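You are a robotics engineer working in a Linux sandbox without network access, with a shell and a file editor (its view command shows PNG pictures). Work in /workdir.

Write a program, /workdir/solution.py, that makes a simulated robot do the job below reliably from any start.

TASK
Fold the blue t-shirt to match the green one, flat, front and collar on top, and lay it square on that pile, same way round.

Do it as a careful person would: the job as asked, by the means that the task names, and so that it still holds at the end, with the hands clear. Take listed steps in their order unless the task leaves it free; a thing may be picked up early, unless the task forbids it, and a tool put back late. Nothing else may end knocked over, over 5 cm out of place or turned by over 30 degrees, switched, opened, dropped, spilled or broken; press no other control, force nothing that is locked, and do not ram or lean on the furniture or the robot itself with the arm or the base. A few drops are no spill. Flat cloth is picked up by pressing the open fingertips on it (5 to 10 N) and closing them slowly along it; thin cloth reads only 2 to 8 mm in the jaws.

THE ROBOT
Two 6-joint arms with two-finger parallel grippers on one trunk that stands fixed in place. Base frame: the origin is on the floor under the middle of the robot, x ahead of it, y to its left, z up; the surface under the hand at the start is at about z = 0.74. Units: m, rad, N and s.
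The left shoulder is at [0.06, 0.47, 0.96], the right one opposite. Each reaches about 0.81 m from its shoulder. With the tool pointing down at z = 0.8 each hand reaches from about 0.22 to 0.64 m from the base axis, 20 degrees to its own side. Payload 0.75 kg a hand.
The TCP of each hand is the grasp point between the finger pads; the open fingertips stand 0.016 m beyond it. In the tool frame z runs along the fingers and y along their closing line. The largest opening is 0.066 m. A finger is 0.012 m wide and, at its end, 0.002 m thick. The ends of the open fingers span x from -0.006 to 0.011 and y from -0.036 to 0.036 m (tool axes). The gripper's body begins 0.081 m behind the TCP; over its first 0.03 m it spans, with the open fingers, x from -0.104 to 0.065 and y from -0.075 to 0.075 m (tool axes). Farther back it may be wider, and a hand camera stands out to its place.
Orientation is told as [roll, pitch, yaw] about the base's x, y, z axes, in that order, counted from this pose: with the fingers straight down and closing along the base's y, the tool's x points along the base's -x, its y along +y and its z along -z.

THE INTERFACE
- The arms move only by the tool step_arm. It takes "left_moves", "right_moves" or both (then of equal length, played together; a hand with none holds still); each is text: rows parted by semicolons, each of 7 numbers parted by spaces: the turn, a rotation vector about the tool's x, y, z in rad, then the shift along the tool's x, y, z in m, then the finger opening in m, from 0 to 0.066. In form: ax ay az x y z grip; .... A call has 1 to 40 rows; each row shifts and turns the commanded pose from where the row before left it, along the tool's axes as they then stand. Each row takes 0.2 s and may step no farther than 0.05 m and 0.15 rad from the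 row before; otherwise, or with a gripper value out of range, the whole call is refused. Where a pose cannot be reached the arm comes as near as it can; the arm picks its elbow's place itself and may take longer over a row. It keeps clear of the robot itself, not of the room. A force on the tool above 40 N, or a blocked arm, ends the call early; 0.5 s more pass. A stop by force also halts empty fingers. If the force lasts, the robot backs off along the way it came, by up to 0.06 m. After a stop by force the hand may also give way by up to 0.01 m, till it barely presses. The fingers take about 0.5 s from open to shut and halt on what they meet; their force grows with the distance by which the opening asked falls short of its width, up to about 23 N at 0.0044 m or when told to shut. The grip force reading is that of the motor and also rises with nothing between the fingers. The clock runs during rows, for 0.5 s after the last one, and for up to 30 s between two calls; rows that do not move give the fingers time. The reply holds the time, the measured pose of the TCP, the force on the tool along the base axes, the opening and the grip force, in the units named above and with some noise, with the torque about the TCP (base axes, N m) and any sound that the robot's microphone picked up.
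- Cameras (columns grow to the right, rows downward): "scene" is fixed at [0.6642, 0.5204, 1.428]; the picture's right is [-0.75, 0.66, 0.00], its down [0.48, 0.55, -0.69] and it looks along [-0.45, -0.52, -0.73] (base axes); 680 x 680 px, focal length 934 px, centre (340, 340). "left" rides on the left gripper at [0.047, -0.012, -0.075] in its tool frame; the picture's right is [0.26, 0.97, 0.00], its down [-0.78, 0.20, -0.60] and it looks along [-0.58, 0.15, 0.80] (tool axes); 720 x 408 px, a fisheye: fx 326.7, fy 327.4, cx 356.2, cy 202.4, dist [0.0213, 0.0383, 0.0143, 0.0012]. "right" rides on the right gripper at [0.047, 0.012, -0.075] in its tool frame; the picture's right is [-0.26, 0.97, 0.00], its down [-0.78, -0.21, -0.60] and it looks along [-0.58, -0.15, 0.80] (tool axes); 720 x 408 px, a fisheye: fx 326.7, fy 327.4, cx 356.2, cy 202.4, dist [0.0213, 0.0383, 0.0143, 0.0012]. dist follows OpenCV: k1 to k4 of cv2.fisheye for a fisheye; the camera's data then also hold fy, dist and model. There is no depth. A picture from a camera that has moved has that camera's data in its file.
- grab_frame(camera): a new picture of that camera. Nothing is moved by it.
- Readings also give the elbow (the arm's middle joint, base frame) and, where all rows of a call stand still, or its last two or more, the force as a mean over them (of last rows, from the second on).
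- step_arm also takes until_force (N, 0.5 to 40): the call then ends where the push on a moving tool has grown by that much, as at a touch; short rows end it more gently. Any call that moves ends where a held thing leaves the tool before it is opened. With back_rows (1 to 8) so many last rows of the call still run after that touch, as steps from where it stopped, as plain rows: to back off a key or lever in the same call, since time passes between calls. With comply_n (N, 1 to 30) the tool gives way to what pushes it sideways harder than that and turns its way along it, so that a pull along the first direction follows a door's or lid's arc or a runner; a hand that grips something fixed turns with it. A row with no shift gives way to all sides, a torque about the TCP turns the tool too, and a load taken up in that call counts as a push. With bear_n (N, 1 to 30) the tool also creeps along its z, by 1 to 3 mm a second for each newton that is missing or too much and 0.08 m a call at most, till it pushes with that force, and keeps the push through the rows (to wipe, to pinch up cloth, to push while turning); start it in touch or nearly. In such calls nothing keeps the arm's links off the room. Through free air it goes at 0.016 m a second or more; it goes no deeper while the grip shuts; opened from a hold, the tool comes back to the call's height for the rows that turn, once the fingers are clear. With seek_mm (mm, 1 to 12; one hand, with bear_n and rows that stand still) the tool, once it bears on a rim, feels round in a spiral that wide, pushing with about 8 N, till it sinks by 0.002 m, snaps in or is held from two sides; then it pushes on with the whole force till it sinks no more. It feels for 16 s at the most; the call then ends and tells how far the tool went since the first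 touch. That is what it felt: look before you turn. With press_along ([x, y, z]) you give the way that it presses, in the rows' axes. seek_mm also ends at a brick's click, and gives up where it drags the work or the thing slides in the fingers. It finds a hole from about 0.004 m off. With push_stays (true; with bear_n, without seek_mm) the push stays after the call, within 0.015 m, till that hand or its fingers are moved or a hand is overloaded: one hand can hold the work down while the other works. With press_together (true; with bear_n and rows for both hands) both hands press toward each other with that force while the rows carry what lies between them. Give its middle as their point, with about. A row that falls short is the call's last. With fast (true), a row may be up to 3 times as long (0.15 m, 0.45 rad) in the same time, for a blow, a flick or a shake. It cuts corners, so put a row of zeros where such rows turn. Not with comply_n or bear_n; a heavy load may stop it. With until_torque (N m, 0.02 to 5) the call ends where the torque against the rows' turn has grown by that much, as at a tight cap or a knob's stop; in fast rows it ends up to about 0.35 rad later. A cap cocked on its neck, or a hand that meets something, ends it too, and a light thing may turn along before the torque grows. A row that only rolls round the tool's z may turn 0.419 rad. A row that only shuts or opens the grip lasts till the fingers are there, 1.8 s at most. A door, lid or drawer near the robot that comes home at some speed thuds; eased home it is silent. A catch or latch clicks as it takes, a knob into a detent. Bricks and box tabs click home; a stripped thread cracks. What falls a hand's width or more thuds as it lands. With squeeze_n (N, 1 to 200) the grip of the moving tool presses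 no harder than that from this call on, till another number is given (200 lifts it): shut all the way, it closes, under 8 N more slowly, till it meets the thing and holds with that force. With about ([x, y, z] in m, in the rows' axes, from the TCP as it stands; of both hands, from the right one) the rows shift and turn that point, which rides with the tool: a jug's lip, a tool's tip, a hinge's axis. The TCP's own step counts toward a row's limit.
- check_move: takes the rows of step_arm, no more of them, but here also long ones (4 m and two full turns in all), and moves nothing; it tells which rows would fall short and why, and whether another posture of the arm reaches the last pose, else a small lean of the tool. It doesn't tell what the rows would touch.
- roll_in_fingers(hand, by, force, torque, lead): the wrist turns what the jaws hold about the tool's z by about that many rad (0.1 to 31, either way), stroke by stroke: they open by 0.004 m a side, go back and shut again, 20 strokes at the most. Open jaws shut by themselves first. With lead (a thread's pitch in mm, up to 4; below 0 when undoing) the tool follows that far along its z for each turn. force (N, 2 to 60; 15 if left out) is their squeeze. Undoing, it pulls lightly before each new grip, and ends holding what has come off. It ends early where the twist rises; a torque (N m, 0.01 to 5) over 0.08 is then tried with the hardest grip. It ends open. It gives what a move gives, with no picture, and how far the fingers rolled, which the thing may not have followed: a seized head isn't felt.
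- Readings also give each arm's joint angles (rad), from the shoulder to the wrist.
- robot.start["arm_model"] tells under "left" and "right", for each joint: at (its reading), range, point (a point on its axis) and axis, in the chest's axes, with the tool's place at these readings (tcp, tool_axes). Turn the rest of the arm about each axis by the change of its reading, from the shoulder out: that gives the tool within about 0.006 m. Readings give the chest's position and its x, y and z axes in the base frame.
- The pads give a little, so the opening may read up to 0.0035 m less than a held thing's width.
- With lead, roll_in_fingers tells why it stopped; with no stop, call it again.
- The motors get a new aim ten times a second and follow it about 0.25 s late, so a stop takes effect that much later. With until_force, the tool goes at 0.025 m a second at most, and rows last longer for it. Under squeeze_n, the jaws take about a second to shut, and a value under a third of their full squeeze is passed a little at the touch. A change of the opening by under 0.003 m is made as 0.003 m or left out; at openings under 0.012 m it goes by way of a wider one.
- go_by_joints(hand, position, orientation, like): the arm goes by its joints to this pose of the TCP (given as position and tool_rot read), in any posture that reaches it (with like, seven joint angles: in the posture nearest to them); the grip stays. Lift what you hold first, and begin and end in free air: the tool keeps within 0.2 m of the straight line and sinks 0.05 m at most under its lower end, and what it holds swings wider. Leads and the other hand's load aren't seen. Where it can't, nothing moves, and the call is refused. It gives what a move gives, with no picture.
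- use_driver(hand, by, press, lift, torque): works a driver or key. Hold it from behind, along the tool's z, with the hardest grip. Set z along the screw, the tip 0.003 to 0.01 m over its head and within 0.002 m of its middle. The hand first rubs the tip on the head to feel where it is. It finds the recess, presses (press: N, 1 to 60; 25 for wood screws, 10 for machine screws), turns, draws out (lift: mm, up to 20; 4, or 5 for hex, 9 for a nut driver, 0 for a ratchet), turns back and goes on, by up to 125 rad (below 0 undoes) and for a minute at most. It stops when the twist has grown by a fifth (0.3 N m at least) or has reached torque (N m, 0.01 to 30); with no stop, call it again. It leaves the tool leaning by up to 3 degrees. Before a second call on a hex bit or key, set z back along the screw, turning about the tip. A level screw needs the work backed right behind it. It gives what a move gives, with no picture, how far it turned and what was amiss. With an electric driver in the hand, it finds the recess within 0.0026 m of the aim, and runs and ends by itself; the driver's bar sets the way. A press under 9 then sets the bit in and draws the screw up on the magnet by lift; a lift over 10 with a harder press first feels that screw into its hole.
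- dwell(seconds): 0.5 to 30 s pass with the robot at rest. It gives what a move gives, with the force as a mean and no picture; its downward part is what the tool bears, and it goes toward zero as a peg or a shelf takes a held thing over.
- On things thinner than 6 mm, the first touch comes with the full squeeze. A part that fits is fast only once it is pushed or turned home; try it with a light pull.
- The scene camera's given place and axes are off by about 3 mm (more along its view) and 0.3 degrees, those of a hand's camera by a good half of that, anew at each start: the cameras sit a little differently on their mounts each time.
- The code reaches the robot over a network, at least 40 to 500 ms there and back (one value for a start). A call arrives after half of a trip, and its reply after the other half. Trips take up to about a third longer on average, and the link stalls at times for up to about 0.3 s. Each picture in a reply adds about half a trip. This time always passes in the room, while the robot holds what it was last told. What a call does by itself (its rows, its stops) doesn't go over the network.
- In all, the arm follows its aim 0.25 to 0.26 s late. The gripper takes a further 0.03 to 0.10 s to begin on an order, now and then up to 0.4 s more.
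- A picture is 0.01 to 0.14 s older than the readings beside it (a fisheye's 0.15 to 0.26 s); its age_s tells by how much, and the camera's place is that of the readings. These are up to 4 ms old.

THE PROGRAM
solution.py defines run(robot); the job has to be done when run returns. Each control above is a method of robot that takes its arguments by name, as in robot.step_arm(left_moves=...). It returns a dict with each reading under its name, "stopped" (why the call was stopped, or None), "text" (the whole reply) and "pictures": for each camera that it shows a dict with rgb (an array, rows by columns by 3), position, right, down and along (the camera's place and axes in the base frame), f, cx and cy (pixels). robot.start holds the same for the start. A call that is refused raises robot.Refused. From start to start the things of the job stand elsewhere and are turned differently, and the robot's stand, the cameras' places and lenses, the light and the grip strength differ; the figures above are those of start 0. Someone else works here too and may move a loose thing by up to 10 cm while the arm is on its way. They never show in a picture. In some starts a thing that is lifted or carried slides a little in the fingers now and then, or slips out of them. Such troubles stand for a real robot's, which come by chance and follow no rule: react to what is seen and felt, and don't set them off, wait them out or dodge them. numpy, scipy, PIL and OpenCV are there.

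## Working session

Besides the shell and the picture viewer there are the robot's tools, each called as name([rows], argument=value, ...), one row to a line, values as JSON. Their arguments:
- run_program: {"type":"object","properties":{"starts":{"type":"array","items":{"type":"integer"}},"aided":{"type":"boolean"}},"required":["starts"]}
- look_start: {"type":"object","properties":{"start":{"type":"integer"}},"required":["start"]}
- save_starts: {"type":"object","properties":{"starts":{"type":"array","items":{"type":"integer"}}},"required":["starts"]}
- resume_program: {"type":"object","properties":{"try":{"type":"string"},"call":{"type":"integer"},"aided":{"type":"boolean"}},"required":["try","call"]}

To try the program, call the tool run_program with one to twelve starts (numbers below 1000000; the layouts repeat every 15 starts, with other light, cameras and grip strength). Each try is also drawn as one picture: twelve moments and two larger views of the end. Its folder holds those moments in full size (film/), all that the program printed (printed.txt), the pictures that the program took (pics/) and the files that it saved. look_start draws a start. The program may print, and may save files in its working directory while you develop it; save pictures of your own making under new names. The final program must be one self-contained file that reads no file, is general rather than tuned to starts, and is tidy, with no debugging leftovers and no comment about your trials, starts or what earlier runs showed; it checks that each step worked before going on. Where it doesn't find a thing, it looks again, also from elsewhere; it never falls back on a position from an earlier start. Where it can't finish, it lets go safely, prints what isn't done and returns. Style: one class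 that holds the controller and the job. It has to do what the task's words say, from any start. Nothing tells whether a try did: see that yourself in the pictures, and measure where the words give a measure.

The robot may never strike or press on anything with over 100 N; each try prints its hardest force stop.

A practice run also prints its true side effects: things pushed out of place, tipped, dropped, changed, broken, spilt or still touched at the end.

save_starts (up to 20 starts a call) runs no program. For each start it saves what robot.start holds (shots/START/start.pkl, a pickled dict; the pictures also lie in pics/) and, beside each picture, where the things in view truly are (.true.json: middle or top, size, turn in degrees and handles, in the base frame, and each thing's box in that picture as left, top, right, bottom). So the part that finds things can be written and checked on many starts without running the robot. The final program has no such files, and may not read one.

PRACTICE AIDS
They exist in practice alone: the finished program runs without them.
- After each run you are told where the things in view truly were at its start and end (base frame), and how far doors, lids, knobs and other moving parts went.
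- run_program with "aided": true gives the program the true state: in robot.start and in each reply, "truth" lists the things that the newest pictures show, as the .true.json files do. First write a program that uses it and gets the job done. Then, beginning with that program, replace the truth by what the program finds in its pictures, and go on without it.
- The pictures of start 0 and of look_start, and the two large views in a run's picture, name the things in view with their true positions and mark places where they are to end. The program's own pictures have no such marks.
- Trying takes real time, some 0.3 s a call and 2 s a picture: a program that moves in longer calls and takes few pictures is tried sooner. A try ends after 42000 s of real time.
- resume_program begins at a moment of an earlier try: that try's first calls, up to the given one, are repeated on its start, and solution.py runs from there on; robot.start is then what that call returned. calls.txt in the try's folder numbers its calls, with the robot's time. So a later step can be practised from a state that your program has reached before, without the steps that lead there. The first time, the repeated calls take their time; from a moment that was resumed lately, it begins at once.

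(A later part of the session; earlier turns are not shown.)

```bash
cd /workdir/dev; wc -l main.py wrap.py variants.py; cat variants.py; sed -n 1,330p main.py
```

```text
  897 main.py
   89 wrap.py
    2 variants.py
  988 total
_A=dict(extra=35); _B=dict(extra=35,zrel=0.045,prel=0.95); _C=dict(hem_bite=0.032); _D=dict(extra=35,hem_bite=0.033,hback=0.04,hup=0.012)
VARIANTS={'all':dict(stop='sides'),_S[0]:_A,_S[1]:_A,_S[2]:_A,_S[15]:_B,_S[16]:_B,_S[17]:_B,_S[9]:_C,_S[8]:_C,_S[12]:_C,_S[24]:_D,_S[23]:_D,_S[27]:_D}
"""Fold the blue t-shirt like the green one and lay it square on the pile.

The shirt lies flat, back up, with its hem toward the robot. Both hands fold
its sides in and its hem up to the collar, turn the packet half round on the
table, lift it by the fold and lay it down front up. As the pile lies out of
the left hand's reach, it is slid nearer for this and slid back afterwards.

A frame is [x, y, angle] on the table. In a shirt's frame u runs from the hem
to the collar and v to the left. A shape is a shirt's frame followed, for the
left and the right side, by the u and |v| of the near corner and the |v| of the
crease at the shoulder, or by three NaN where that side lies open.
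A pose is [x, y, z, yaw, lean x, lean y, opening] of the fingertips.
"""
import re

import cv2
import numpy as np
from scipy.optimize import least_squares
from scipy.spatial.transform import Rotation
from scipy.stats import qmc

rad = np.radians
KEEP = np.nan

# The robot
SIDE = {"left": 1, "right": -1}
SHOULDER = {hand: np.array([0.06, 0.47 * s, 0.96]) for hand, s in SIDE.items()}
UPPER_ARM, FOREARM, HAND, FINGERTIP, OPEN = 0.3058, 0.300, 0.216, 0.016, 0.066
POINTING_DOWN = np.diag([-1.0, 1.0, -1.0])
GRIPPER_HULL = np.array(
    [(x, y, -0.097) for x in (-0.012, 0.012) for y in (-0.075, 0.075)]
    + [(x, y, z) for x in (-0.104, 0.065) for y in (-0.012, 0.012) for z in (-0.097, -0.127)])
TRUNK_FRONT = 0.190
JOINT_ERROR = rad([1.0, 0.7, 0.7, 3.0, 2.0, 4.0])
SAG = 0.018
FREE = 0.047

# The table and the shirts
TABLE, PILE_TOP = 0.740, 0.782
HIDDEN, OTHER, BLUE, GREEN = range(4)
RIM_ON_PILE = {GREEN: PILE_TOP - 0.016, BLUE: PILE_TOP + 0.010}
PATTERN = np.array([(0.0, 0.1665), (0.262, 0.1665), (0.247, 0.207), (0.340, 0.259), (0.402, 0.150),
                    (0.437, 0.068), (0.450, 0.054), (0.439, 0.028), (0.436, 0.0)])
HEM_CORNER, CUFF_CORNER = PATTERN[0], PATTERN[3]
LENGTH, SHOULDER_U = 0.450, 0.425
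CREASE = {1: slice(3, 6), -1: slice(6, 9)}
LIES_OPEN = [np.nan] * 3
FOLDED = [0.221, 0.0945, 0.0945]

V = dict(first=(-0.008, 0.005), second=(-0.002, 0.0), arc=0.9, hem_bite=0.042, hem_lean=35, roll=1.5, back=0.02, hback=0.02, hup=0.025, extra=0, zrel=0.028, prel=0.985, gx=0.283,
         hem_gap=0.038, hbite=0.040, hinset=0.030, splay=15, bite=0.030, inset=0.026, wide=0.003,
         p0=28, pe=15, taut=0.5, op=0.05, cm=0.025, end=0.008, u0=0.015, zend=0.022, swing=15, curl=0)


def unit(vector):
    return np.asarray(vector, float) / np.linalg.norm(vector)


def wrap(angle):
    return (angle + np.pi) % (2 * np.pi) - np.pi


def heading(angle):
    return np.stack([np.cos(angle), np.sin(angle)], -1)


def bearing(vector):
    return np.arctan2(vector[1], vector[0])


def turned(points, angle):
    points = np.asarray(points, float)
    return points[..., :1] * heading(angle) + points[..., 1:] * heading(angle + np.pi / 2)


def place(frame, points):
    """Points given in a frame, on the table."""
    return frame[..., :2] + turned(points, frame[..., 2])


def local(frame, points):
    """Points on the table, in a frame."""
    return turned(points - frame[:2], -frame[2])


def outline(shape):
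    """The polygon of a shape on the table."""
    halves = []
    for side, (near, near_v, far_v) in zip((1, -1), shape[3:].reshape(2, 3)):
        half = PATTERN
        if not np.isnan(near):
            shoulder = np.interp(far_v, PATTERN[[5, 4], 1], PATTERN[[5, 4], 0])
            half = np.vstack([(near, near_v), (shoulder, far_v), PATTERN[5:]])
        halves.append(half * [1, side])
    return place(shape, np.vstack([halves[0], halves[1][-2::-1]]))


def fold_end(shape):
    """The left and the right corner at the end away from the collar."""
    return outline(shape)[[0, -1]]


def box(shape):
    """The frame in the middle of a folded shape, and its length and width."""
    left, right = shape[3:].reshape(2, 3)
    near = fold_end(shape).mean(0)
    angle = bearing(place(shape, (SHOULDER_U, (left[2] - right[2]) / 2)) - near)
    length = (place(shape, (LENGTH, 0)) - near) @ heading(angle)
    size = np.array([length, (left[1:].sum() + right[1:].sum()) / 2])
    return np.r_[near + length / 2 * heading(angle), angle], size


def carried(shape, start, end):
    """A shape after the motion that takes one frame to another."""
    return np.r_[place(end, local(start, shape[:2])), shape[2] + end[2] - start[2], shape[3:]]


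def distances(polygon, points):
    """Signed distances of points from a polygon's edge."""
    edges = np.roll(polygon, -1, 0) - polygon
    gaps = points[:, None] - polygon
    along = np.clip((gaps * edges).sum(-1) / (edges * edges).sum(-1), 0, 1)
    gaps = gaps - along[..., None] * edges
    lengths = np.hypot(gaps[..., 0], gaps[..., 1])
    rows, nearest = np.arange(len(points)), lengths.argmin(1)
    gaps, edges = gaps[rows, nearest], edges[nearest]
    return lengths[rows, nearest] * np.sign(gaps[:, 1] * edges[:, 0] - gaps[:, 0] * edges[:, 1])


def robust_fit(residuals, count):
    """Parameters, in units of their spread, that make most residuals (in m) small."""
    x = np.zeros(count)
    for scale, loss in ((0.02, "soft_l1"), (0.008, "cauchy"), (0.003, "cauchy")):
        x = least_squares(lambda y: np.r_[residuals(y), 0.008 * y], x, loss=loss, f_scale=scale, max_nfev=12).x
    return x


def pose(xy=(KEEP, KEEP), z=KEEP, yaw=KEEP, lean=(KEEP, KEEP), grip=KEEP):
    """A pose; what is left out stays as it is."""
    return np.array([xy[0], xy[1], z, yaw, lean[0], lean[1], grip], float)


def leaning(degrees, toward):
    return rad(degrees) * heading(toward)


def tilted(xy, z, yaw, degrees=0.0, grip=KEEP):
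    return pose(xy, z, yaw, leaning(degrees, yaw), grip)


def tool_axes(p):
    turn = Rotation.from_rotvec([p[5], -p[4], 0]) * Rotation.from_rotvec([0, 0, p[3]])
    return turn.as_matrix() @ POINTING_DOWN


def pose_at(tip, axes, like):
    """The pose with this tip and these axes that has the turn and the opening of another."""
    lean = np.arccos(np.clip(-axes[2, 2], -1, 1)) * heading(bearing(axes[:2, 2]))
    upright = Rotation.from_rotvec([-lean[1], lean[0], 0]).as_matrix() @ axes
    return pose(tip, tip[2], like[3] + wrap(bearing(-upright[:, 0]) - like[3]), lean, like[6])


def displaced(p, twist):
    return pose_at(p[:3] + twist[3:], Rotation.from_rotvec(twist[:3]).as_matrix() @ tool_axes(p), p)


def facing(hand, xy, z, angle, tilt, pitch=0.0, splay=0.0, grip=KEEP):
    """A pose that is tilted toward the other hand and closes along the angle, toward which it is pitched."""
    upright = tilted(xy, z, angle - SIDE[hand] * rad(90 + splay), tilt, grip)
    return displaced(upright, np.r_[leaning(pitch, angle - np.pi / 2), np.zeros(4)])


def arm_links(hand, p):
    """The wrist from the shoulder, and the directions of upper arm, forearm and hand."""
    lean = np.hypot(p[..., 4], p[..., 5])[..., None] + 1e-9
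    fingers = np.concatenate([p[..., 4:6] * np.sin(lean) / lean, -np.cos(lean)], -1)
    wrist = p[..., :3] - HAND * fingers - SHOULDER[hand]
    radius = np.hypot(wrist[..., 0], wrist[..., 1])[..., None]
    span = np.clip(np.hypot(radius, wrist[..., 2:]), 0.1, 0.605)
    links = []
    for sign, a, b in ((1, UPPER_ARM, FOREARM), (-1, FOREARM, UPPER_ARM)):
        rise = np.arctan2(wrist[..., 2:], radius) + sign * np.arccos((a * a + span ** 2 - b * b) / (2 * a * span))
        links.append(np.concatenate([wrist[..., :2] / radius * np.cos(rise), np.sin(rise)], -1))
    return wrist, links[0], links[1], fingers


def strain(hand, p):
    """Above zero where the arm is overstretched, cramped, at its shoulder's stop or straight at the wrist."""
    wrist, upper, fore, fingers = arm_links(hand, p)
    bend = np.arccos(np.clip((fore * fingers).sum(-1), -1, 1))
    return np.maximum.reduce([np.abs(np.linalg.norm(wrist, axis=-1) - 0.383) - 0.203,
                              0.1 * (rad(10) - np.arcsin(upper[..., 2])), 0.1 * (rad(18) - bend)])


def within_reach(hand, p, slack=0.0):
    """The pose, leaning outward by as much as the arm needs."""
    if strain(hand, p) <= slack:
        return p
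    leans = np.array(sorted(np.arange(-30, 70, 0.5), key=abs))
    options = np.tile(p, (len(leans), 1))
    options[:, 4:6] += rad(leans)[:, None] * unit(p[:2] - SHOULDER[hand][:2])
    return options[np.argmin(np.maximum(strain(hand, options), slack))]


def joint_twists(hand, p):
    """The turn and the shift of the fingertips for each radian of each joint."""
    wrist, upper, fore, fingers = arm_links(hand, p)
    across = unit([-wrist[1], wrist[0], 0])
    axes = np.array([(0, 0, 1), across, across, fore, unit(np.cross(fore, fingers)), fingers])
    points = SHOULDER[hand] + np.array([np.zeros(3), np.zeros(3), UPPER_ARM * upper, wrist, wrist, wrist])
    return np.hstack([axes, np.cross(axes, p[:3] - points)])


def clears_trunk(p, front):
    hull = p[:3] + GRIPPER_HULL @ tool_axes(p).T
    return ((hull[:, 0] > front) | (hull[:, 2] > 0.85)).all()


def step_row(a, b):
    """The row of step_arm that leads from one pose to another."""
    axes_a, axes_b = tool_axes(a), tool_axes(b)
    shift = b[:3] - FINGERTIP * axes_b[:, 2] - a[:3] + FINGERTIP * axes_a[:, 2]
    return np.r_[Rotation.from_matrix(axes_a.T @ axes_b).as_rotvec(), axes_a.T @ shift, b[6]]


class ShirtFolder:
    """Drives the two arms by what the hand cameras show, and does the job with them."""

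    def __init__(self, robot):
        self.robot = robot
        self.reply = robot.start
        self.joint_errors = {hand: np.zeros(6) for hand in SIDE}
        self.sent = {hand: self.read_pose(hand, pose(yaw=0.0, grip=OPEN)) for hand in SIDE}
        self.aim = dict(self.sent)
        self.trunk = TRUNK_FRONT + 0.004
        self.rays = {}

    # Moving

    def read_pose(self, hand, like):
        axes = Rotation.from_euler("xyz", self.reply[hand + "_tool_rot"]).as_matrix() @ POINTING_DOWN
        return pose_at(np.array(self.reply[hand + "_position"]) + FINGERTIP * axes[:, 2], axes, like)

    def true_pose(self, hand):
        read = self.read_pose(hand, self.sent[hand])
        return displaced(read, self.joint_errors[hand] @ joint_twists(hand, read))

    def motor_pose(self, hand, wanted):
        """What to ask of the motors so that the fingertips truly come to a pose."""
        wanted = p = within_reach(hand, wanted)
        for _ in range(2):
            p = displaced(wanted, -self.joint_errors[hand] @ joint_twists(hand, p))
        return within_reach(hand, p, 0.003)

    @staticmethod
    def rows_between(start, end, step):
        """The poses, by hand, of the rows that lead from one set of poses to another."""
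        count = max(max(np.linalg.norm((end[h] - start[h])[:3]) / step,
                        np.linalg.norm((end[h] - start[h])[3:6]) / 0.146) for h in start)
        way = [start]
        for part in np.linspace(0, 1, int(count) + 2)[1:]:
            a = way[-1]
            b = {h: within_reach(h, start[h] + (end[h] - start[h]) * part, 0.008) for h in start}
            rows = [step_row(a[h], b[h]) for h in start]
            pieces = max(max(np.linalg.norm(r[:3]) / 0.148, np.linalg.norm(r[3:6]) / 0.049) for r in rows)
            way += [{h: a[h] + (b[h] - a[h]) * f for h in start} for f in np.linspace(0, 1, int(pieces) + 2)[1:]]
        return way[1:]

    def play(self, way):
        """Run rows to these motor poses, passing over a few that fall short. False if the arms were held up."""
        hands, shortfalls = list(way[0]), 0
        while way:
            poses, way = [self.sent] + way[:40], way[40:]
            moves = {hand + "_moves": ";".join(" ".join(f"{value:.5f}" for value in step_row(a[hand], b[hand]))
                                               for a, b in zip(poses, poses[1:])) for hand in hands}
            self.reply = self.robot.step_arm(**moves)
            self.sent = {**self.sent, **poses[-1]}
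            short = re.search(r"hand out of reach.*?row (\d+)", self.reply["text"])
            if not (short or self.reply["stopped"]):
                continue
            here = {hand: self.read_pose(hand, self.sent[hand]) for hand in hands}
            self.sent.update(here)
            shortfalls += 1
            if "robot's body" in self.reply["text"]:
                self.trunk = min(self.trunk + 0.003, TRUNK_FRONT + 0.03)
            if self.reply["stopped"] or shortfalls > 6:
                self.aim.update({hand: self.true_pose(hand) for hand in hands})
                return False
            way = poses[int(short[1]) + 1:] + way
            way[:1] = self.rows_between(here, way[0], 0.02) if way else []
        return True

    def move(self, *keys, rest=0):
        """Go through keys of (poses by hand, length of a row), then stand still for some rows."""
        hands = [hand for hand in SIDE if any(hand in poses for poses, _ in keys)]
        way = [{hand: self.sent[hand] for hand in hands}]
        for poses, step in keys:
            end = dict(way[-1])
            for hand, p in poses.items():
                self.aim[hand] = np.where(np.isnan(p), self.aim[hand], p)
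                end[hand] = self.motor_pose(hand, self.aim[hand])
            way += self.rows_between(way[-1], end, step)
        return self.play(way[1:] + way[-1:] * rest)

    def set_grip(self, hands, opening):
        for _ in range(2):
            for hand in hands:
                self.aim[hand] = np.r_[self.aim[hand][:6], opening]
            if self.play([{hand: np.r_[self.sent[hand][:6], opening] for hand in hands}]):
                return

    def holds(self, hand):
        return 0.0006 < self.reply[hand + "_opening"] < 0.025

    def lifted(self, z=0.89):
        """The key that takes both hands straight up, clear of the cloth and the pile."""
        return {hand: pose(z=max(self.aim[hand][2], z)) for hand in SIDE}, 0.04

    def parked(self, hand):
        return tilted((0.34, 0.40 * SIDE[hand]), 1.03, -SIDE[hand] * rad(40), grip=OPEN)

    # Seeing

    def look(self, camera):
        """A view: each pixel's label, with the camera's place as the motors tell it."""
        picture = self.robot.grab_frame(camera=camera)["pictures"][camera]
        if camera not in self.rays:
            self.rays[camera] = self.pixel_rays(picture)
        view = {"camera": camera, "place": np.array(picture["position"], float),
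                "axes": np.array([picture["right"], picture["down"], picture["along"]], float).T}
```

```bash
cd /workdir/dev; sed -n 330,760p main.py
```

```text
                "axes": np.array([picture["right"], picture["down"], picture["along"]], float).T}
        if camera in SIDE:
            read = self.read_pose(camera, self.sent[camera])
            view["tip"], view["twists"] = read[:3], joint_twists(camera, read)
        image = cv2.GaussianBlur(picture["rgb"], (0, 0), 0.8).astype(np.float32) + 1
        spots, _ = self.on_plane(view, self.rays[camera][::6, ::6].reshape(-1, 3), TABLE)
        colours = image[::6, ::6].reshape(-1, 3)
        on_table = (np.abs(spots[:, 0] - 0.55) < 0.32) & (np.abs(spots[:, 1]) < 0.6)
        colours = colours[on_table] if on_table.sum() > 100 else colours
        pale = colours.min(1)
        image /= np.median(colours[pale >= 0.8 * np.percentile(pale, 98)], axis=0)
        red, green, blue = np.moveaxis(image, -1, 0)
        bright = image.max(-1)
        labels = np.where((bright > 0.42) | ((red > 1.6 * green) & (red > 0.2)), OTHER, HIDDEN).astype(np.uint8)
        labels[(blue > 1.45 * red) & (bright > 0.25)] = BLUE
        labels[(green > 1.18 * red) & (green > 1.2 * blue) & (bright > 0.2)] = GREEN
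        printed = ((red > 1.9 * blue) & (green > 1.6 * blue) & (green > 0.45)).astype(np.uint8)
        labels[cv2.dilate(cv2.erode(printed, np.ones((5, 5))), np.ones((35, 35))) > 0] = HIDDEN
        view["labels"] = cv2.medianBlur(labels, 3)
        return view

    @staticmethod
    def pixel_rays(picture):
        height, width = picture["rgb"].shape[:2]
        columns, rows = np.meshgrid(np.arange(width), np.arange(height))
        flat = np.stack([(columns - picture["cx"]) / picture["f"],
                         (rows - picture["cy"]) / picture.get("fy", picture["f"])], -1)
        if picture.get("model") == "fisheye":
            flat = cv2.fisheye.undistortPoints(flat, np.eye(3), np.array(picture["dist"], float))
        rays = np.dstack([flat, np.ones((height, width))])
        return rays / np.linalg.norm(rays, axis=-1, keepdims=True)

    def on_plane(self, view, rays, z, joint_errors=None):
        """Where a view's rays meet a level plane, and the sine of their slope."""
        origin, axes = view["place"], view["axes"]
        if view["camera"] in SIDE:
            twist = (joint_errors or self.joint_errors)[view["camera"]] @ view["twists"]
            turn = Rotation.from_rotvec(twist[:3]).as_matrix()
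            origin, axes = view["tip"] + twist[3:] + turn @ (origin - view["tip"]), turn @ axes
        rays = rays @ axes.T
        slope = np.maximum(-rays[:, 2], 0.02)
        return origin[:2] + rays[:, :2] * ((origin[2] - z) / slope)[:, None], slope

    def edge_rays(self, view, colour):
        """The rays to the rim of a colour, except where the robot or the print makes that rim."""
        labels = view["labels"]
        patch = cv2.morphologyEx((labels == colour).astype(np.uint8), cv2.MORPH_OPEN, np.ones((5, 5)))
        rim = cv2.morphologyEx(patch, cv2.MORPH_GRADIENT, cv2.getStructuringElement(cv2.MORPH_CROSS, (3, 3)))
        hidden = cv2.morphologyEx((labels == HIDDEN).astype(np.uint8), cv2.MORPH_OPEN, np.ones((5, 5)))
        return self.rays[view["camera"]][(rim > 0) & (cv2.dilate(hidden, np.ones((9, 9))) == 0)]

    def edge_points(self, views, colour, z):
        """The rim of a colour on the table, one point to a small cell."""
        points = [np.zeros((0, 2))]
        for view in views:
            spots, slope = self.on_plane(view, self.edge_rays(view, colour), z)
            spots = spots[slope > 0.6]
            points.append(spots[np.unique(np.round(spots / 0.004), axis=0, return_index=True)[1]])
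        return np.vstack(points)

    def search(self, views, colour, z, shape, sweep):
        """The shape, moved to where it best covers a colour when turned by up to sweep degrees."""
        cell, corner, cells = 0.01, np.array([-0.2, -1.1]), (160, 220)
        votes = np.zeros(cells, np.float32)
        for view in views:
            labels = view["labels"][::3, ::3].ravel()
            spots, slope = self.on_plane(view, self.rays[view["camera"]][::3, ::3].reshape(-1, 3), z)
            index = np.round((spots - corner) / cell).astype(int)
            seen = (labels != HIDDEN) & (slope > 0.4) & ((index >= 0) & (index < cells)).all(1)
            np.add.at(votes, tuple(index[seen].T), np.where(labels[seen] == colour, 1, -1))
        middle = np.r_[outline(shape).mean(0), 0.0]
        matches = []
        for turn in rad(np.arange(-sweep, sweep + 1, 5)):
            polygon = outline(carried(shape, middle, np.array([0.4, 0.4, turn])))
            stamp = cv2.fillPoly(np.zeros((81, 81), np.float32), [np.round(polygon[:, ::-1] / cell).astype(np.int32)], 1)
            scores = cv2.matchTemplate(np.sign(votes), stamp, cv2.TM_CCORR)
            best = np.array(np.unravel_index(scores.argmax(), scores.shape))
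            matches.append((scores.max(), *(corner + cell * best + 0.4), turn))
        return carried(shape, middle, np.array(max(matches)[1:]))

    def measure(self, views, colour, z, guess, sweep, give=0.015):
        """The shape that best fits the rim of a colour, its creases giving a little, and the share that it fits."""
        shape = self.search(views, colour, z, guess, sweep)
        rim = self.edge_points(views, colour, z)
        points = rim[np.abs(distances(outline(shape), rim)) < 0.06]
        if len(points) < 60:
            return shape, 0.0
        middle = np.r_[outline(shape).mean(0), 0.0]

        def varied(x):
            cut = shape + np.r_[0, 0, 0, give * x[3:]]
            return carried(cut, middle, middle + x[:3] * [0.03, 0.03, rad(6)])

        shape = varied(robust_fit(lambda x: distances(outline(varied(x)), points), 9))
        gaps = np.abs(distances(outline(shape), rim))
        return shape, (gaps[gaps < 0.2] < 0.012).mean()

    def viewpoint(self, hand, xy, z, yaw, tilt=0.0):
        """A pose to look from, drawn in toward the shoulder until the hand needs little more lean."""
        p = tilted((max(xy[0], 0.28), xy[1]), z, yaw, tilt, OPEN)
        while strain(hand, p) > 0.025:
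            p[:2] -= 0.01 * unit(p[:2] - SHOULDER[hand][:2])
        return p

    def find_blue(self, z, *guesses, give=0.015):
        """Look down on the blue shirt from both sides, and from elsewhere if need be, for the shape that fits it."""
        polygon = outline(guesses[0])
        middle = (polygon.min(0) + polygon.max(0)) / 2
        spread = max(0.155, 0.4 * np.ptp(polygon[:, 1]))
        views = []
        for height, wider, enough in ((1.03, 0.0, 0.82), (1.10, 0.08, 0.72), (1.00, 0.04, 0.62)):
            poses = {hand: self.viewpoint(hand, middle + [0, s * (spread + wider)], height, -s * np.pi / 2)
                     for hand, s in SIDE.items()}
            apart = {hand: np.r_[KEEP, (self.aim[hand][1:] + p[1:]) / 2] for hand, p in poses.items()}
            apart = {hand: np.r_[p[:2], max(p[2], 0.92), p[3:]] for hand, p in apart.items()}
            self.move(self.lifted(), (apart, FREE), (poses, FREE), rest=2)
            views += [self.look(hand) for hand in SIDE]
            shape, share = max((self.measure(views, BLUE, z, guess, 30, give) for guess in guesses), key=lambda fit: fit[1])
            if share > enough:
                return shape
        raise RuntimeError("the blue shirt does not lie as it should")

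    def find_pile(self, guess, colour=GREEN, give=0.015):
        """Look down on the pile's top shirt with the right hand, and from elsewhere if need be."""
        self.move(self.lifted(), ({"left": self.parked("left")}, FREE))
        frame, views = box(guess)[0], []
        for shift in ((-0.11, 0.02), (-0.05, 0.03), (-0.07, 0.12), (-0.07, -0.12)):
            self.move(({"right": self.viewpoint("right", place(frame, shift), 1.04, wrap(frame[2]), -8)}, FREE), rest=2)
            views.append(self.look("right"))
            if len(views) > 1:
                shape, share = self.measure(views, colour, RIM_ON_PILE[colour], guess, 40, give)
                if share > 0.6:
                    return shape
        raise RuntimeError("the pile cannot be made out")

    def corner_shift(self, hand, shape, corner, z):
        """How far a corner lies from where it is expected, seen from close by; None if it is not there."""
        polygon = outline(shape)
        points = self.edge_points([self.look(hand)], BLUE, z)
        points = points[np.linalg.norm(points - corner, axis=1) < 0.06]
        if len(points) < 10:
            return None
        shift = 0.02 * robust_fit(lambda x: distances(polygon, points - 0.02 * x), 2)
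        return shift if (np.abs(distances(polygon, points - shift)) < 0.008).mean() > 0.5 else None

    def calibrate(self):
        """Find the flat shirt and the pile, and the joints' errors from the shirt's outline."""
        shirt = np.r_[0.25, 0.1, 0.0, LIES_OPEN, LIES_OPEN]
        self.move(({hand: self.viewpoint(hand, (0.40, 0.08 + 0.22 * s), 1.06, -s * np.pi / 2)
                    for hand, s in SIDE.items()}, FREE), rest=2)
        views = [self.look(camera) for camera in ("scene", "left", "right")]
        shirt = self.search(views, BLUE, TABLE, shirt, 60)
        for u, v, z, yaw, tilt in ((0.10, 0.24, 0.92, -80, 25), (0.24, 0.19, 0.94, -10, 0), (0.22, 0.14, 1.02, 60, -15)):
            self.move(({hand: self.viewpoint(hand, place(shirt, (u, s * v)), z, s * rad(yaw), tilt)
                        for hand, s in SIDE.items()}, FREE), rest=2)
            views += [self.look(hand) for hand in SIDE]
        shirt = self.search(views, BLUE, TABLE, shirt, 30)
        rims = []
        for view in views:
            rays = self.edge_rays(view, BLUE)
            spots, slope = self.on_plane(view, rays, TABLE)
            rays = rays[(slope > 0.4) & (np.abs(distances(outline(shirt), spots)) < 0.1)]
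            rims.append(rays[::len(rays) // 120 + 1])

        def unpack(x):
            errors = {"left": JOINT_ERROR * x[:6], "right": JOINT_ERROR * x[6:12]}
            return errors, shirt + np.r_[x[12:15] * [0.05, 0.05, rad(10)], np.zeros(6)]

        def residuals(x):
            errors, moved = unpack(x)
            spots, slopes = zip(*(self.on_plane(v, r, TABLE + 0.002, errors) for v, r in zip(views, rims)))
            spots = (spots[0] + 0.002 * x[15:],) + spots[1:]
            return distances(outline(moved), np.vstack(spots)) * np.concatenate(slopes)

        x = robust_fit(residuals, 17)
        if sum(map(len, rims)) < 300 or np.median(np.abs(residuals(x))) > 0.004:
            raise RuntimeError("the flat blue shirt cannot be made out")
        self.joint_errors, shirt = unpack(x)
        self.aim = {hand: self.true_pose(hand) for hand in SIDE}
        return shirt

    # Handling cloth

    def pinch(self, shape, grasps, z, depth, over=0.11, back=0.0, seen_again=False):
        """Pinch the cloth with both hands. grasps holds by hand the pose, the corner and the way out of it.

        Each hand first checks on its corner, from as far back as is asked.
        """
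        def hover(hand, height):
            p = grasps[hand][0]
            lean = p[4:6] - leaning(450 * back, p[3])
            return pose(p[:2] + shifts[hand] - back * heading(p[3]), TABLE + height, p[3], lean, OPEN)

        shifts = {hand: np.zeros(2) for hand in grasps}
        self.move(self.lifted(TABLE + over), ({hand: hover(hand, over) for hand in shifts}, FREE))
        for attempt in range(3):
            self.move(({hand: hover(hand, 0.05 + back / 3) for hand in shifts}, 0.03), rest=2)
            presses = {}
            for hand in shifts:
                p, corner, out = grasps[hand]
                moved = np.r_[shape[:2] + shifts[hand], shape[2:]]
                shift = self.corner_shift(hand, moved, corner + shifts[hand], z)
                if shift is not None:
                    shifts[hand] = shifts[hand] + shift
                elif not seen_again:
                    return self.let_go()
                xy = p[:2] + shifts[hand] - 0.004 * unit(p[:2] - SHOULDER[hand][:2]) - 0.004 * attempt * out
                lean = p[4:6] - rad(V["roll"] + 2 * attempt) * out
                presses[hand] = pose(xy, TABLE - depth - 0.002 * attempt, p[3], lean, p[6])
            self.move(({hand: np.r_[p[:2], TABLE + 0.035 + back / 2, p[3:]] for hand, p in presses.items()}, 0.008 + back / 5),
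                      ({hand: pose(z=TABLE + 0.01) for hand in presses}, 0.015), (presses, 0.012))
            self.set_grip(presses, 0.0)
            shifts = {hand: shift for hand, shift in shifts.items() if not self.holds(hand)}
            if not shifts:
                return True
            self.move(({hand: pose(z=TABLE + 0.05) for hand in shifts}, 0.03))
        return self.let_go()

    def let_go(self):
        """Open both hands and lift them off. Always False, as it ends a step that went wrong."""
        self.set_grip(SIDE, 0.04)
        self.move(self.lifted())
        return False

    def slide(self, poses, centre, shift, turn, depth, spread=0.0):
        """Press the shut fingers on the cloth and slide it, turning it about a centre."""
        def key(part, z):
            return {hand: pose(centre + part * shift + (1 + part * spread) * turned(p[:2] - centre, part * turn),
                               TABLE + z, p[3] + part * turn, turned(p[4:6], part * turn), 0.0)
                    for hand, p in poses.items()}

        if self.move(self.lifted(), (key(0, 0.10), FREE), (key(0, 0.03), 0.035), (key(0, -depth), 0.015)):
            self.move(*[(key(part, 0.004 - depth), 0.022) for part in (0.25, 0.5, 0.75, 1.0)])
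        self.move(self.lifted(TABLE + 0.10))

    # Folding the sides

    def corner_grasp(self, hand, side, shirt, corner, out, bite):
        """How to pinch a corner of the flat shirt: (pose, corner, way out) and the point held, or None."""
        corner, out = place(shirt, corner * [1, side]), turned(unit(out) * [1, side], shirt[2])
        opening = bite + 0.007
        options = sorted(((turn, tilt) for turn in range(-35, 36, 5) for tilt in range(-14, 45, 2)),
                         key=lambda option: option[0] ** 2 + option[1] ** 2)
        for turn, tilt in options:
            yaw = shirt[2] + wrap(bearing(out) - side * np.pi / 2 - shirt[2]) + rad(turn)
            closing = side * heading(yaw + np.pi / 2)
            inner = corner - bite * unit(out + closing)
            ahead = np.interp(tilt, [-15, 0, 15], [-0.003, 0.004, 0.011])
            p = tilted(inner + closing * (opening / 2 + 0.001) + ahead * heading(yaw), TABLE - 0.01, yaw, tilt, opening)
            if strain(hand, p) <= 0 and p[0] > TRUNK_FRONT + 0.04 and clears_trunk(self.motor_pose(hand, p), self.trunk):
                return (p, corner, closing), np.abs(local(shirt, inner))
        return None

    def side_grasps(self, side, shirt):
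        """By hand, the grasps of one side's cuff (by that side's hand) and hem; None if out of reach."""
        grasps = {hand: self.corner_grasp(hand, side, shirt, CUFF_CORNER, (0.27, 0.96), 0.032) if s == side
                  else self.corner_grasp(hand, side, shirt, HEM_CORNER, (-1, 1), V["hem_bite"])
                  for hand, s in SIDE.items()}
        return grasps if all(grasps.values()) else None

    def bring_in_reach(self, side, shirt):
        """Slide the shirt by the least that lets both hands pinch one side of it."""
        shifts = sorted(((x, y) for x in np.arange(-0.12, 0.13, 0.02) for y in np.arange(-0.12, 0.13, 0.04)),
                        key=lambda shift: np.hypot(shift[0], 1.5 * shift[1]))
        for shift in map(np.array, shifts):
            if all(self.side_grasps(side, np.r_[shirt[:2] + shift + (spare, 0), shirt[2:]]) for spare in (-0.02, 0.012)):
                break
        else:
            raise RuntimeError("the shirt lies out of reach")

        def pressing(u, v):
            return {hand: tilted(place(shirt, (u, v * s)), TABLE, -s * rad(52)) for hand, s in SIDE.items()}

        def cost(spot):
            strains = [strain(hand, p + np.r_[by, np.zeros(5)]) for hand, p in pressing(*spot).items() for by in (0 * shift, shift)]
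            return max(*strains, 0.10) - 0.3 * spot[0] + 0.01 * spot[1]

        ahead = [(0.335, v) for v in np.arange(0.125, 0.21, 0.01)] + [(0.29, 0.125), (0.24, 0.125)]
        u, v = min(ahead, key=cost) if shift[0] >= 0 else (0.08, 0.125)
        self.slide(pressing(u, v), place(shirt, (u, 0)), shift, 0.0, 0.010, spread=0.04)
        return np.r_[shirt[:2] + shift, shirt[2:]]

    def fold_side(self, side, shirt, grasps, goal, hem, shoulder):
        """Draw the shirt taut to a goal frame by one side and fold that side in, with its crease at these |v|."""
        slant = (shoulder - hem) / SHOULDER_U
        drag, arc = [{} for _ in range(5)], [{} for _ in range(5)]
        for hand, (_, (u, v)) in grasps.items():
            cuff = SIDE[hand] == side
            start = self.aim[hand]
            yaw = start[3] + goal[2] - shirt[2]
            over_pile = cuff and side < 0
            height, slack = (0.07, 0.02) if over_pile else (0.035, 0.007) if cuff else (0.022, 0.006)
            end = within_reach(hand, tilted(place(goal, (u, side * (v - slack))), TABLE + height, yaw, grip=0.0))
            for key, part in zip(drag, (0.12, 0.3, 0.5, 0.75, 1.0)):
                key[hand] = start + (end - start) * np.array([part, part, 0, part ** 2, part ** 2, part ** 2, 1])
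                key[hand][2] = TABLE + height * min(1, 0.5 + part) + (SAG if cuff or side < 0 else SAG / 3)
            flap = v - hem - slant * u
            last = goal[2] - (0 if cuff else side * rad(V["extra"]))
            lean = leaning(0 if cuff else V["hem_lean"], last + side * np.pi / 2)
            peak = flap * (0.82 if cuff else V["arc"])
            for key, part, rise, sag in zip(arc, (0.275, 0.5, 0.725, 0.9, 0.985), (0.83, 1, 0.85, 0.51, 0.24), (1, 1, 0.5, 0, 0)):
                xy = place(goal, (u + 2 * flap * slant * part, side * (v - 2 * flap * (part if cuff else min(part, V["prel"])))))
                z = TABLE + max(height * (part < 0.5), peak * rise, 0.028 if cuff else V["zrel"]) + SAG * sag
                key[hand] = pose(xy, z, yaw + (last - yaw) * part, lean * part, 0.0)
        unfolded = np.r_[goal, shirt[3:]]
        folded = unfolded.copy()
        folded[CREASE[side]] = 0.0, hem, shoulder
        if self.move(*[(key, 0.025) for key in drag]) and self.move(*[(key, 0.03) for key in arc]):
            self.set_grip(SIDE, 0.03)
            inward = heading(goal[2] - side * np.pi / 2)
            self.move(({hand: pose(self.aim[hand][:2] + V["back" if s == side else "hback"] * inward,
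                                   self.aim[hand][2] + (0.025 if s == side else V["hup"])) for hand, s in SIDE.items()}, 0.02))
        else:
            self.move(({hand: np.r_[p[:2], TABLE + 0.03, p[3:]] for hand, p in drag[-1].items()}, 0.03))
            self.let_go()
        return self.find_blue(TABLE + 0.005, folded, unfolded)

    def fold_sides(self, shirt, width):
        """Fold both sides in to a width. The shoulders are kept narrow, as they spread when the packet hangs."""
        first = -1 if shirt[1] > 0 else 1
        for side, y, angle, creases in ((first, 0.005, 6, V["first"]), (-first, 0.025, 0, V["second"])):
            hem, shoulder = width / 2 + np.array(creases)
            if side != first:
                hem += np.clip(width / 2 - 0.007 - shirt[CREASE[first]][1], -0.012, 0.012) / 2
                shoulder += np.clip(width / 2 - 0.009 - shirt[CREASE[first]][2], -0.012, 0.012) / 2
            for attempt in range(5):
                grasps = self.side_grasps(side, shirt)
                if grasps is None:
                    shirt = self.find_blue(TABLE + 0.005, self.bring_in_reach(side, shirt))
                elif self.pinch(shirt, {hand: grasp for hand, (grasp, _) in grasps.items()}, TABLE + 0.003, 0.011,
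                                seen_again=attempt > 1):
                    goal = np.array([V["gx"], side * max(y, side * shirt[1] + 0.022), side * rad(angle)])
                    shirt = self.fold_side(side, shirt, grasps, goal, hem, shoulder)
                else:
                    shirt = self.find_blue(TABLE + 0.005, shirt)
                if not np.isnan(shirt[CREASE[side]]).any():
                    break
            else:
                raise RuntimeError("a side of the shirt could not be folded in")
        return shirt

    # Folding the hem up and turning the packet

    def pinch_end(self, shape, bite, inset, tilt, splay, z, over):
        """Pinch a folded shape at the end away from the collar. Gives the shape and, by hand, the place held in its box."""
        for attempt in range(3):
            angle, grasps = box(shape)[0][2], {}
            ahead = int(np.sign(np.cos(angle)))
            for (hand, s), corner in zip(SIDE.items(), fold_end(shape)[::ahead]):
                out = -heading(angle - s * rad(splay))
                xy = corner + turned((bite, -s * ahead * inset), angle) + (bite / 2 + 0.007) * out
                p = facing(hand, xy, TABLE, bearing(ahead * heading(angle)), tilt, 0.0, splay, bite + 0.014)
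                grasps[hand] = p, corner, out
            if self.pinch(shape, grasps, z, 0.003, over, back=0.04, seen_again=attempt > 0):
                return shape, {hand: local(box(shape)[0], p[:2]) for hand, (p, _, _) in grasps.items()}
            shape = self.find_blue(z - 0.002, shape)
        raise RuntimeError("the end of the folded shirt could not be pinched")

    def fold_hem(self, strip):
        """Lift the hem, which draws the collar nearer, and lay it just short of the shoulders."""
        end = 0.313 - V["hbite"] - V["hem_gap"]
        way = [(0.0, 0.04, 0), (-0.015, 0.10, 0), (-0.045, 0.175, 0), (end - 0.252, 0.168, 0), (end - 0.18, 0.168, 0.3),
               (end - 0.099, 0.129, 0.6), (end - 0.036, 0.076, 0.9), (end, 0.04, 1)]
        for _ in range(3):
            strip, _ = self.pinch_end(strip, V["hbite"], V["hinset"], 37, V["splay"], TABLE + 0.008, 0.11)
            angle = box(strip)[0][2]
            keys = [({hand: facing(hand, self.aim[hand][:2] + turned((u, 0.003 * s), angle), TABLE + z, angle, 37,
                                   splay=V["splay"] * (1 - part))
                      for hand, s in SIDE.items()}, 0.025 if u < 0 else 0.035) for u, z, part in way]
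            if self.move(*keys[:3], rest=1) and self.move(*keys[3:]):
                self.set_grip(SIDE, 0.03)
                self.move(({hand: pose(self.aim[hand][:2] + turned((0.02, 0.02 * s), angle), self.aim[hand][2] + 0.04)
                            for hand, s in SIDE.items()}, 0.02))
            else:
                self.move(*keys[1::-1])
                self.let_go()
            cuts = [(FOLDED[0], strip[CREASE[side]][1:].mean(), strip[CREASE[side]][2]) for side in (1, -1)]
            packet = np.r_[strip[:2] - 0.12 * heading(angle), strip[2], np.ravel(cuts)]
            strip = self.find_blue(TABLE + 0.01, packet, strip)
            if box(strip)[1][0] < 0.6 * LENGTH:
                return strip
        raise RuntimeError("the hem could not be folded up")

    def turn_packet(self, packet, goal):
        """Turn the packet clockwise on the table, in strokes, until it lies at a goal frame."""
        for _ in range(5):
            frame = box(packet)[0]
            shift, turn = goal[:2] - frame[:2], wrap(goal[2] - frame[2] + rad(120)) - rad(120)
            if abs(turn) < rad(13) and np.abs(shift).max() < 0.022:
                return packet
            strokes = np.ceil(abs(turn) / rad(110))
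            shift, turn = shift / strokes, turn / strokes
            if strokes > 1:
                shift[0] = max(shift[0], 0.41 - frame[0])
            line = rad(85) - 1.08 * turn / 2
            poses = {hand: pose(frame[:2] + 0.066 * s * heading(line), TABLE, line - np.pi / 2, leaning(-21 * s, line))
                     for hand, s in SIDE.items()}
            self.slide(poses, frame[:2], shift, 1.08 * turn, 0.002)
            packet = self.find_blue(TABLE + 0.01, carried(packet, frame, frame + np.r_[shift, turn]), packet, give=0.0)
        raise RuntimeError("the folded shirt could not be turned round")

    # Moving the pile

    @staticmethod
    def overreach(frames, size):
        """By how much a pile lies beyond where both hands can lay a shirt on it."""
        far = np.linalg.norm(place(frames, (size[0] / 2 + 0.025, 0.065)) - SHOULDER["left"][:2], axis=-1)
        return np.maximum(far - 0.725, (0.365 - frames[..., 0]) / 3)

    @staticmethod
    def pushed(frames, pushes, part=1.0):
        """Where the pile lies after a part of a push, which is [face, length, turn, slant] along an arc."""
        face, length, turn, slant = np.moveaxis(pushes, -1, 0)
        course = frames[..., 2] + face + slant + part * turn / 2
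        shift = (part * length * np.sinc(part * turn / (2 * np.pi)))[..., None] * heading(course)
        return frames + np.concatenate([shift, (part * turn + 0 * course)[..., None]], -1)

    @staticmethod
    def pusher(frames, size, pushes, gap, tilt):
        """The right hand's pose for a push: so far off the face's middle that the pile turns as wanted."""
        face, length, turn, slant = np.moveaxis(pushes, -1, 0)
        depth = np.abs(heading(face)) @ size / 2
        yaw = wrap(frames[..., 2] + face)[..., None]
        offset = -(0.0064 * turn / length + depth * np.sin(slant)) / np.cos(slant)
        xy = frames[..., :2] + turned(np.stack([-depth - gap, offset], -1), yaw[..., 0])
        return np.concatenate([xy, TABLE + 0.008 + 0 * yaw, yaw, leaning(tilt, yaw[..., 0]), OPEN + 0 * yaw], -1)

    def effort(self, frames, size, pushes):
        """A cost for pushes that grows with their length and bend, and steeply where the hand cannot follow."""
        cost = 0.02 + pushes[..., 1:] ** [1, 2, 2] @ [0.05, 0.01, 0.1]
        for at, gap in ((frames, 0.04), (self.pushed(frames, pushes), 0.0)):
```

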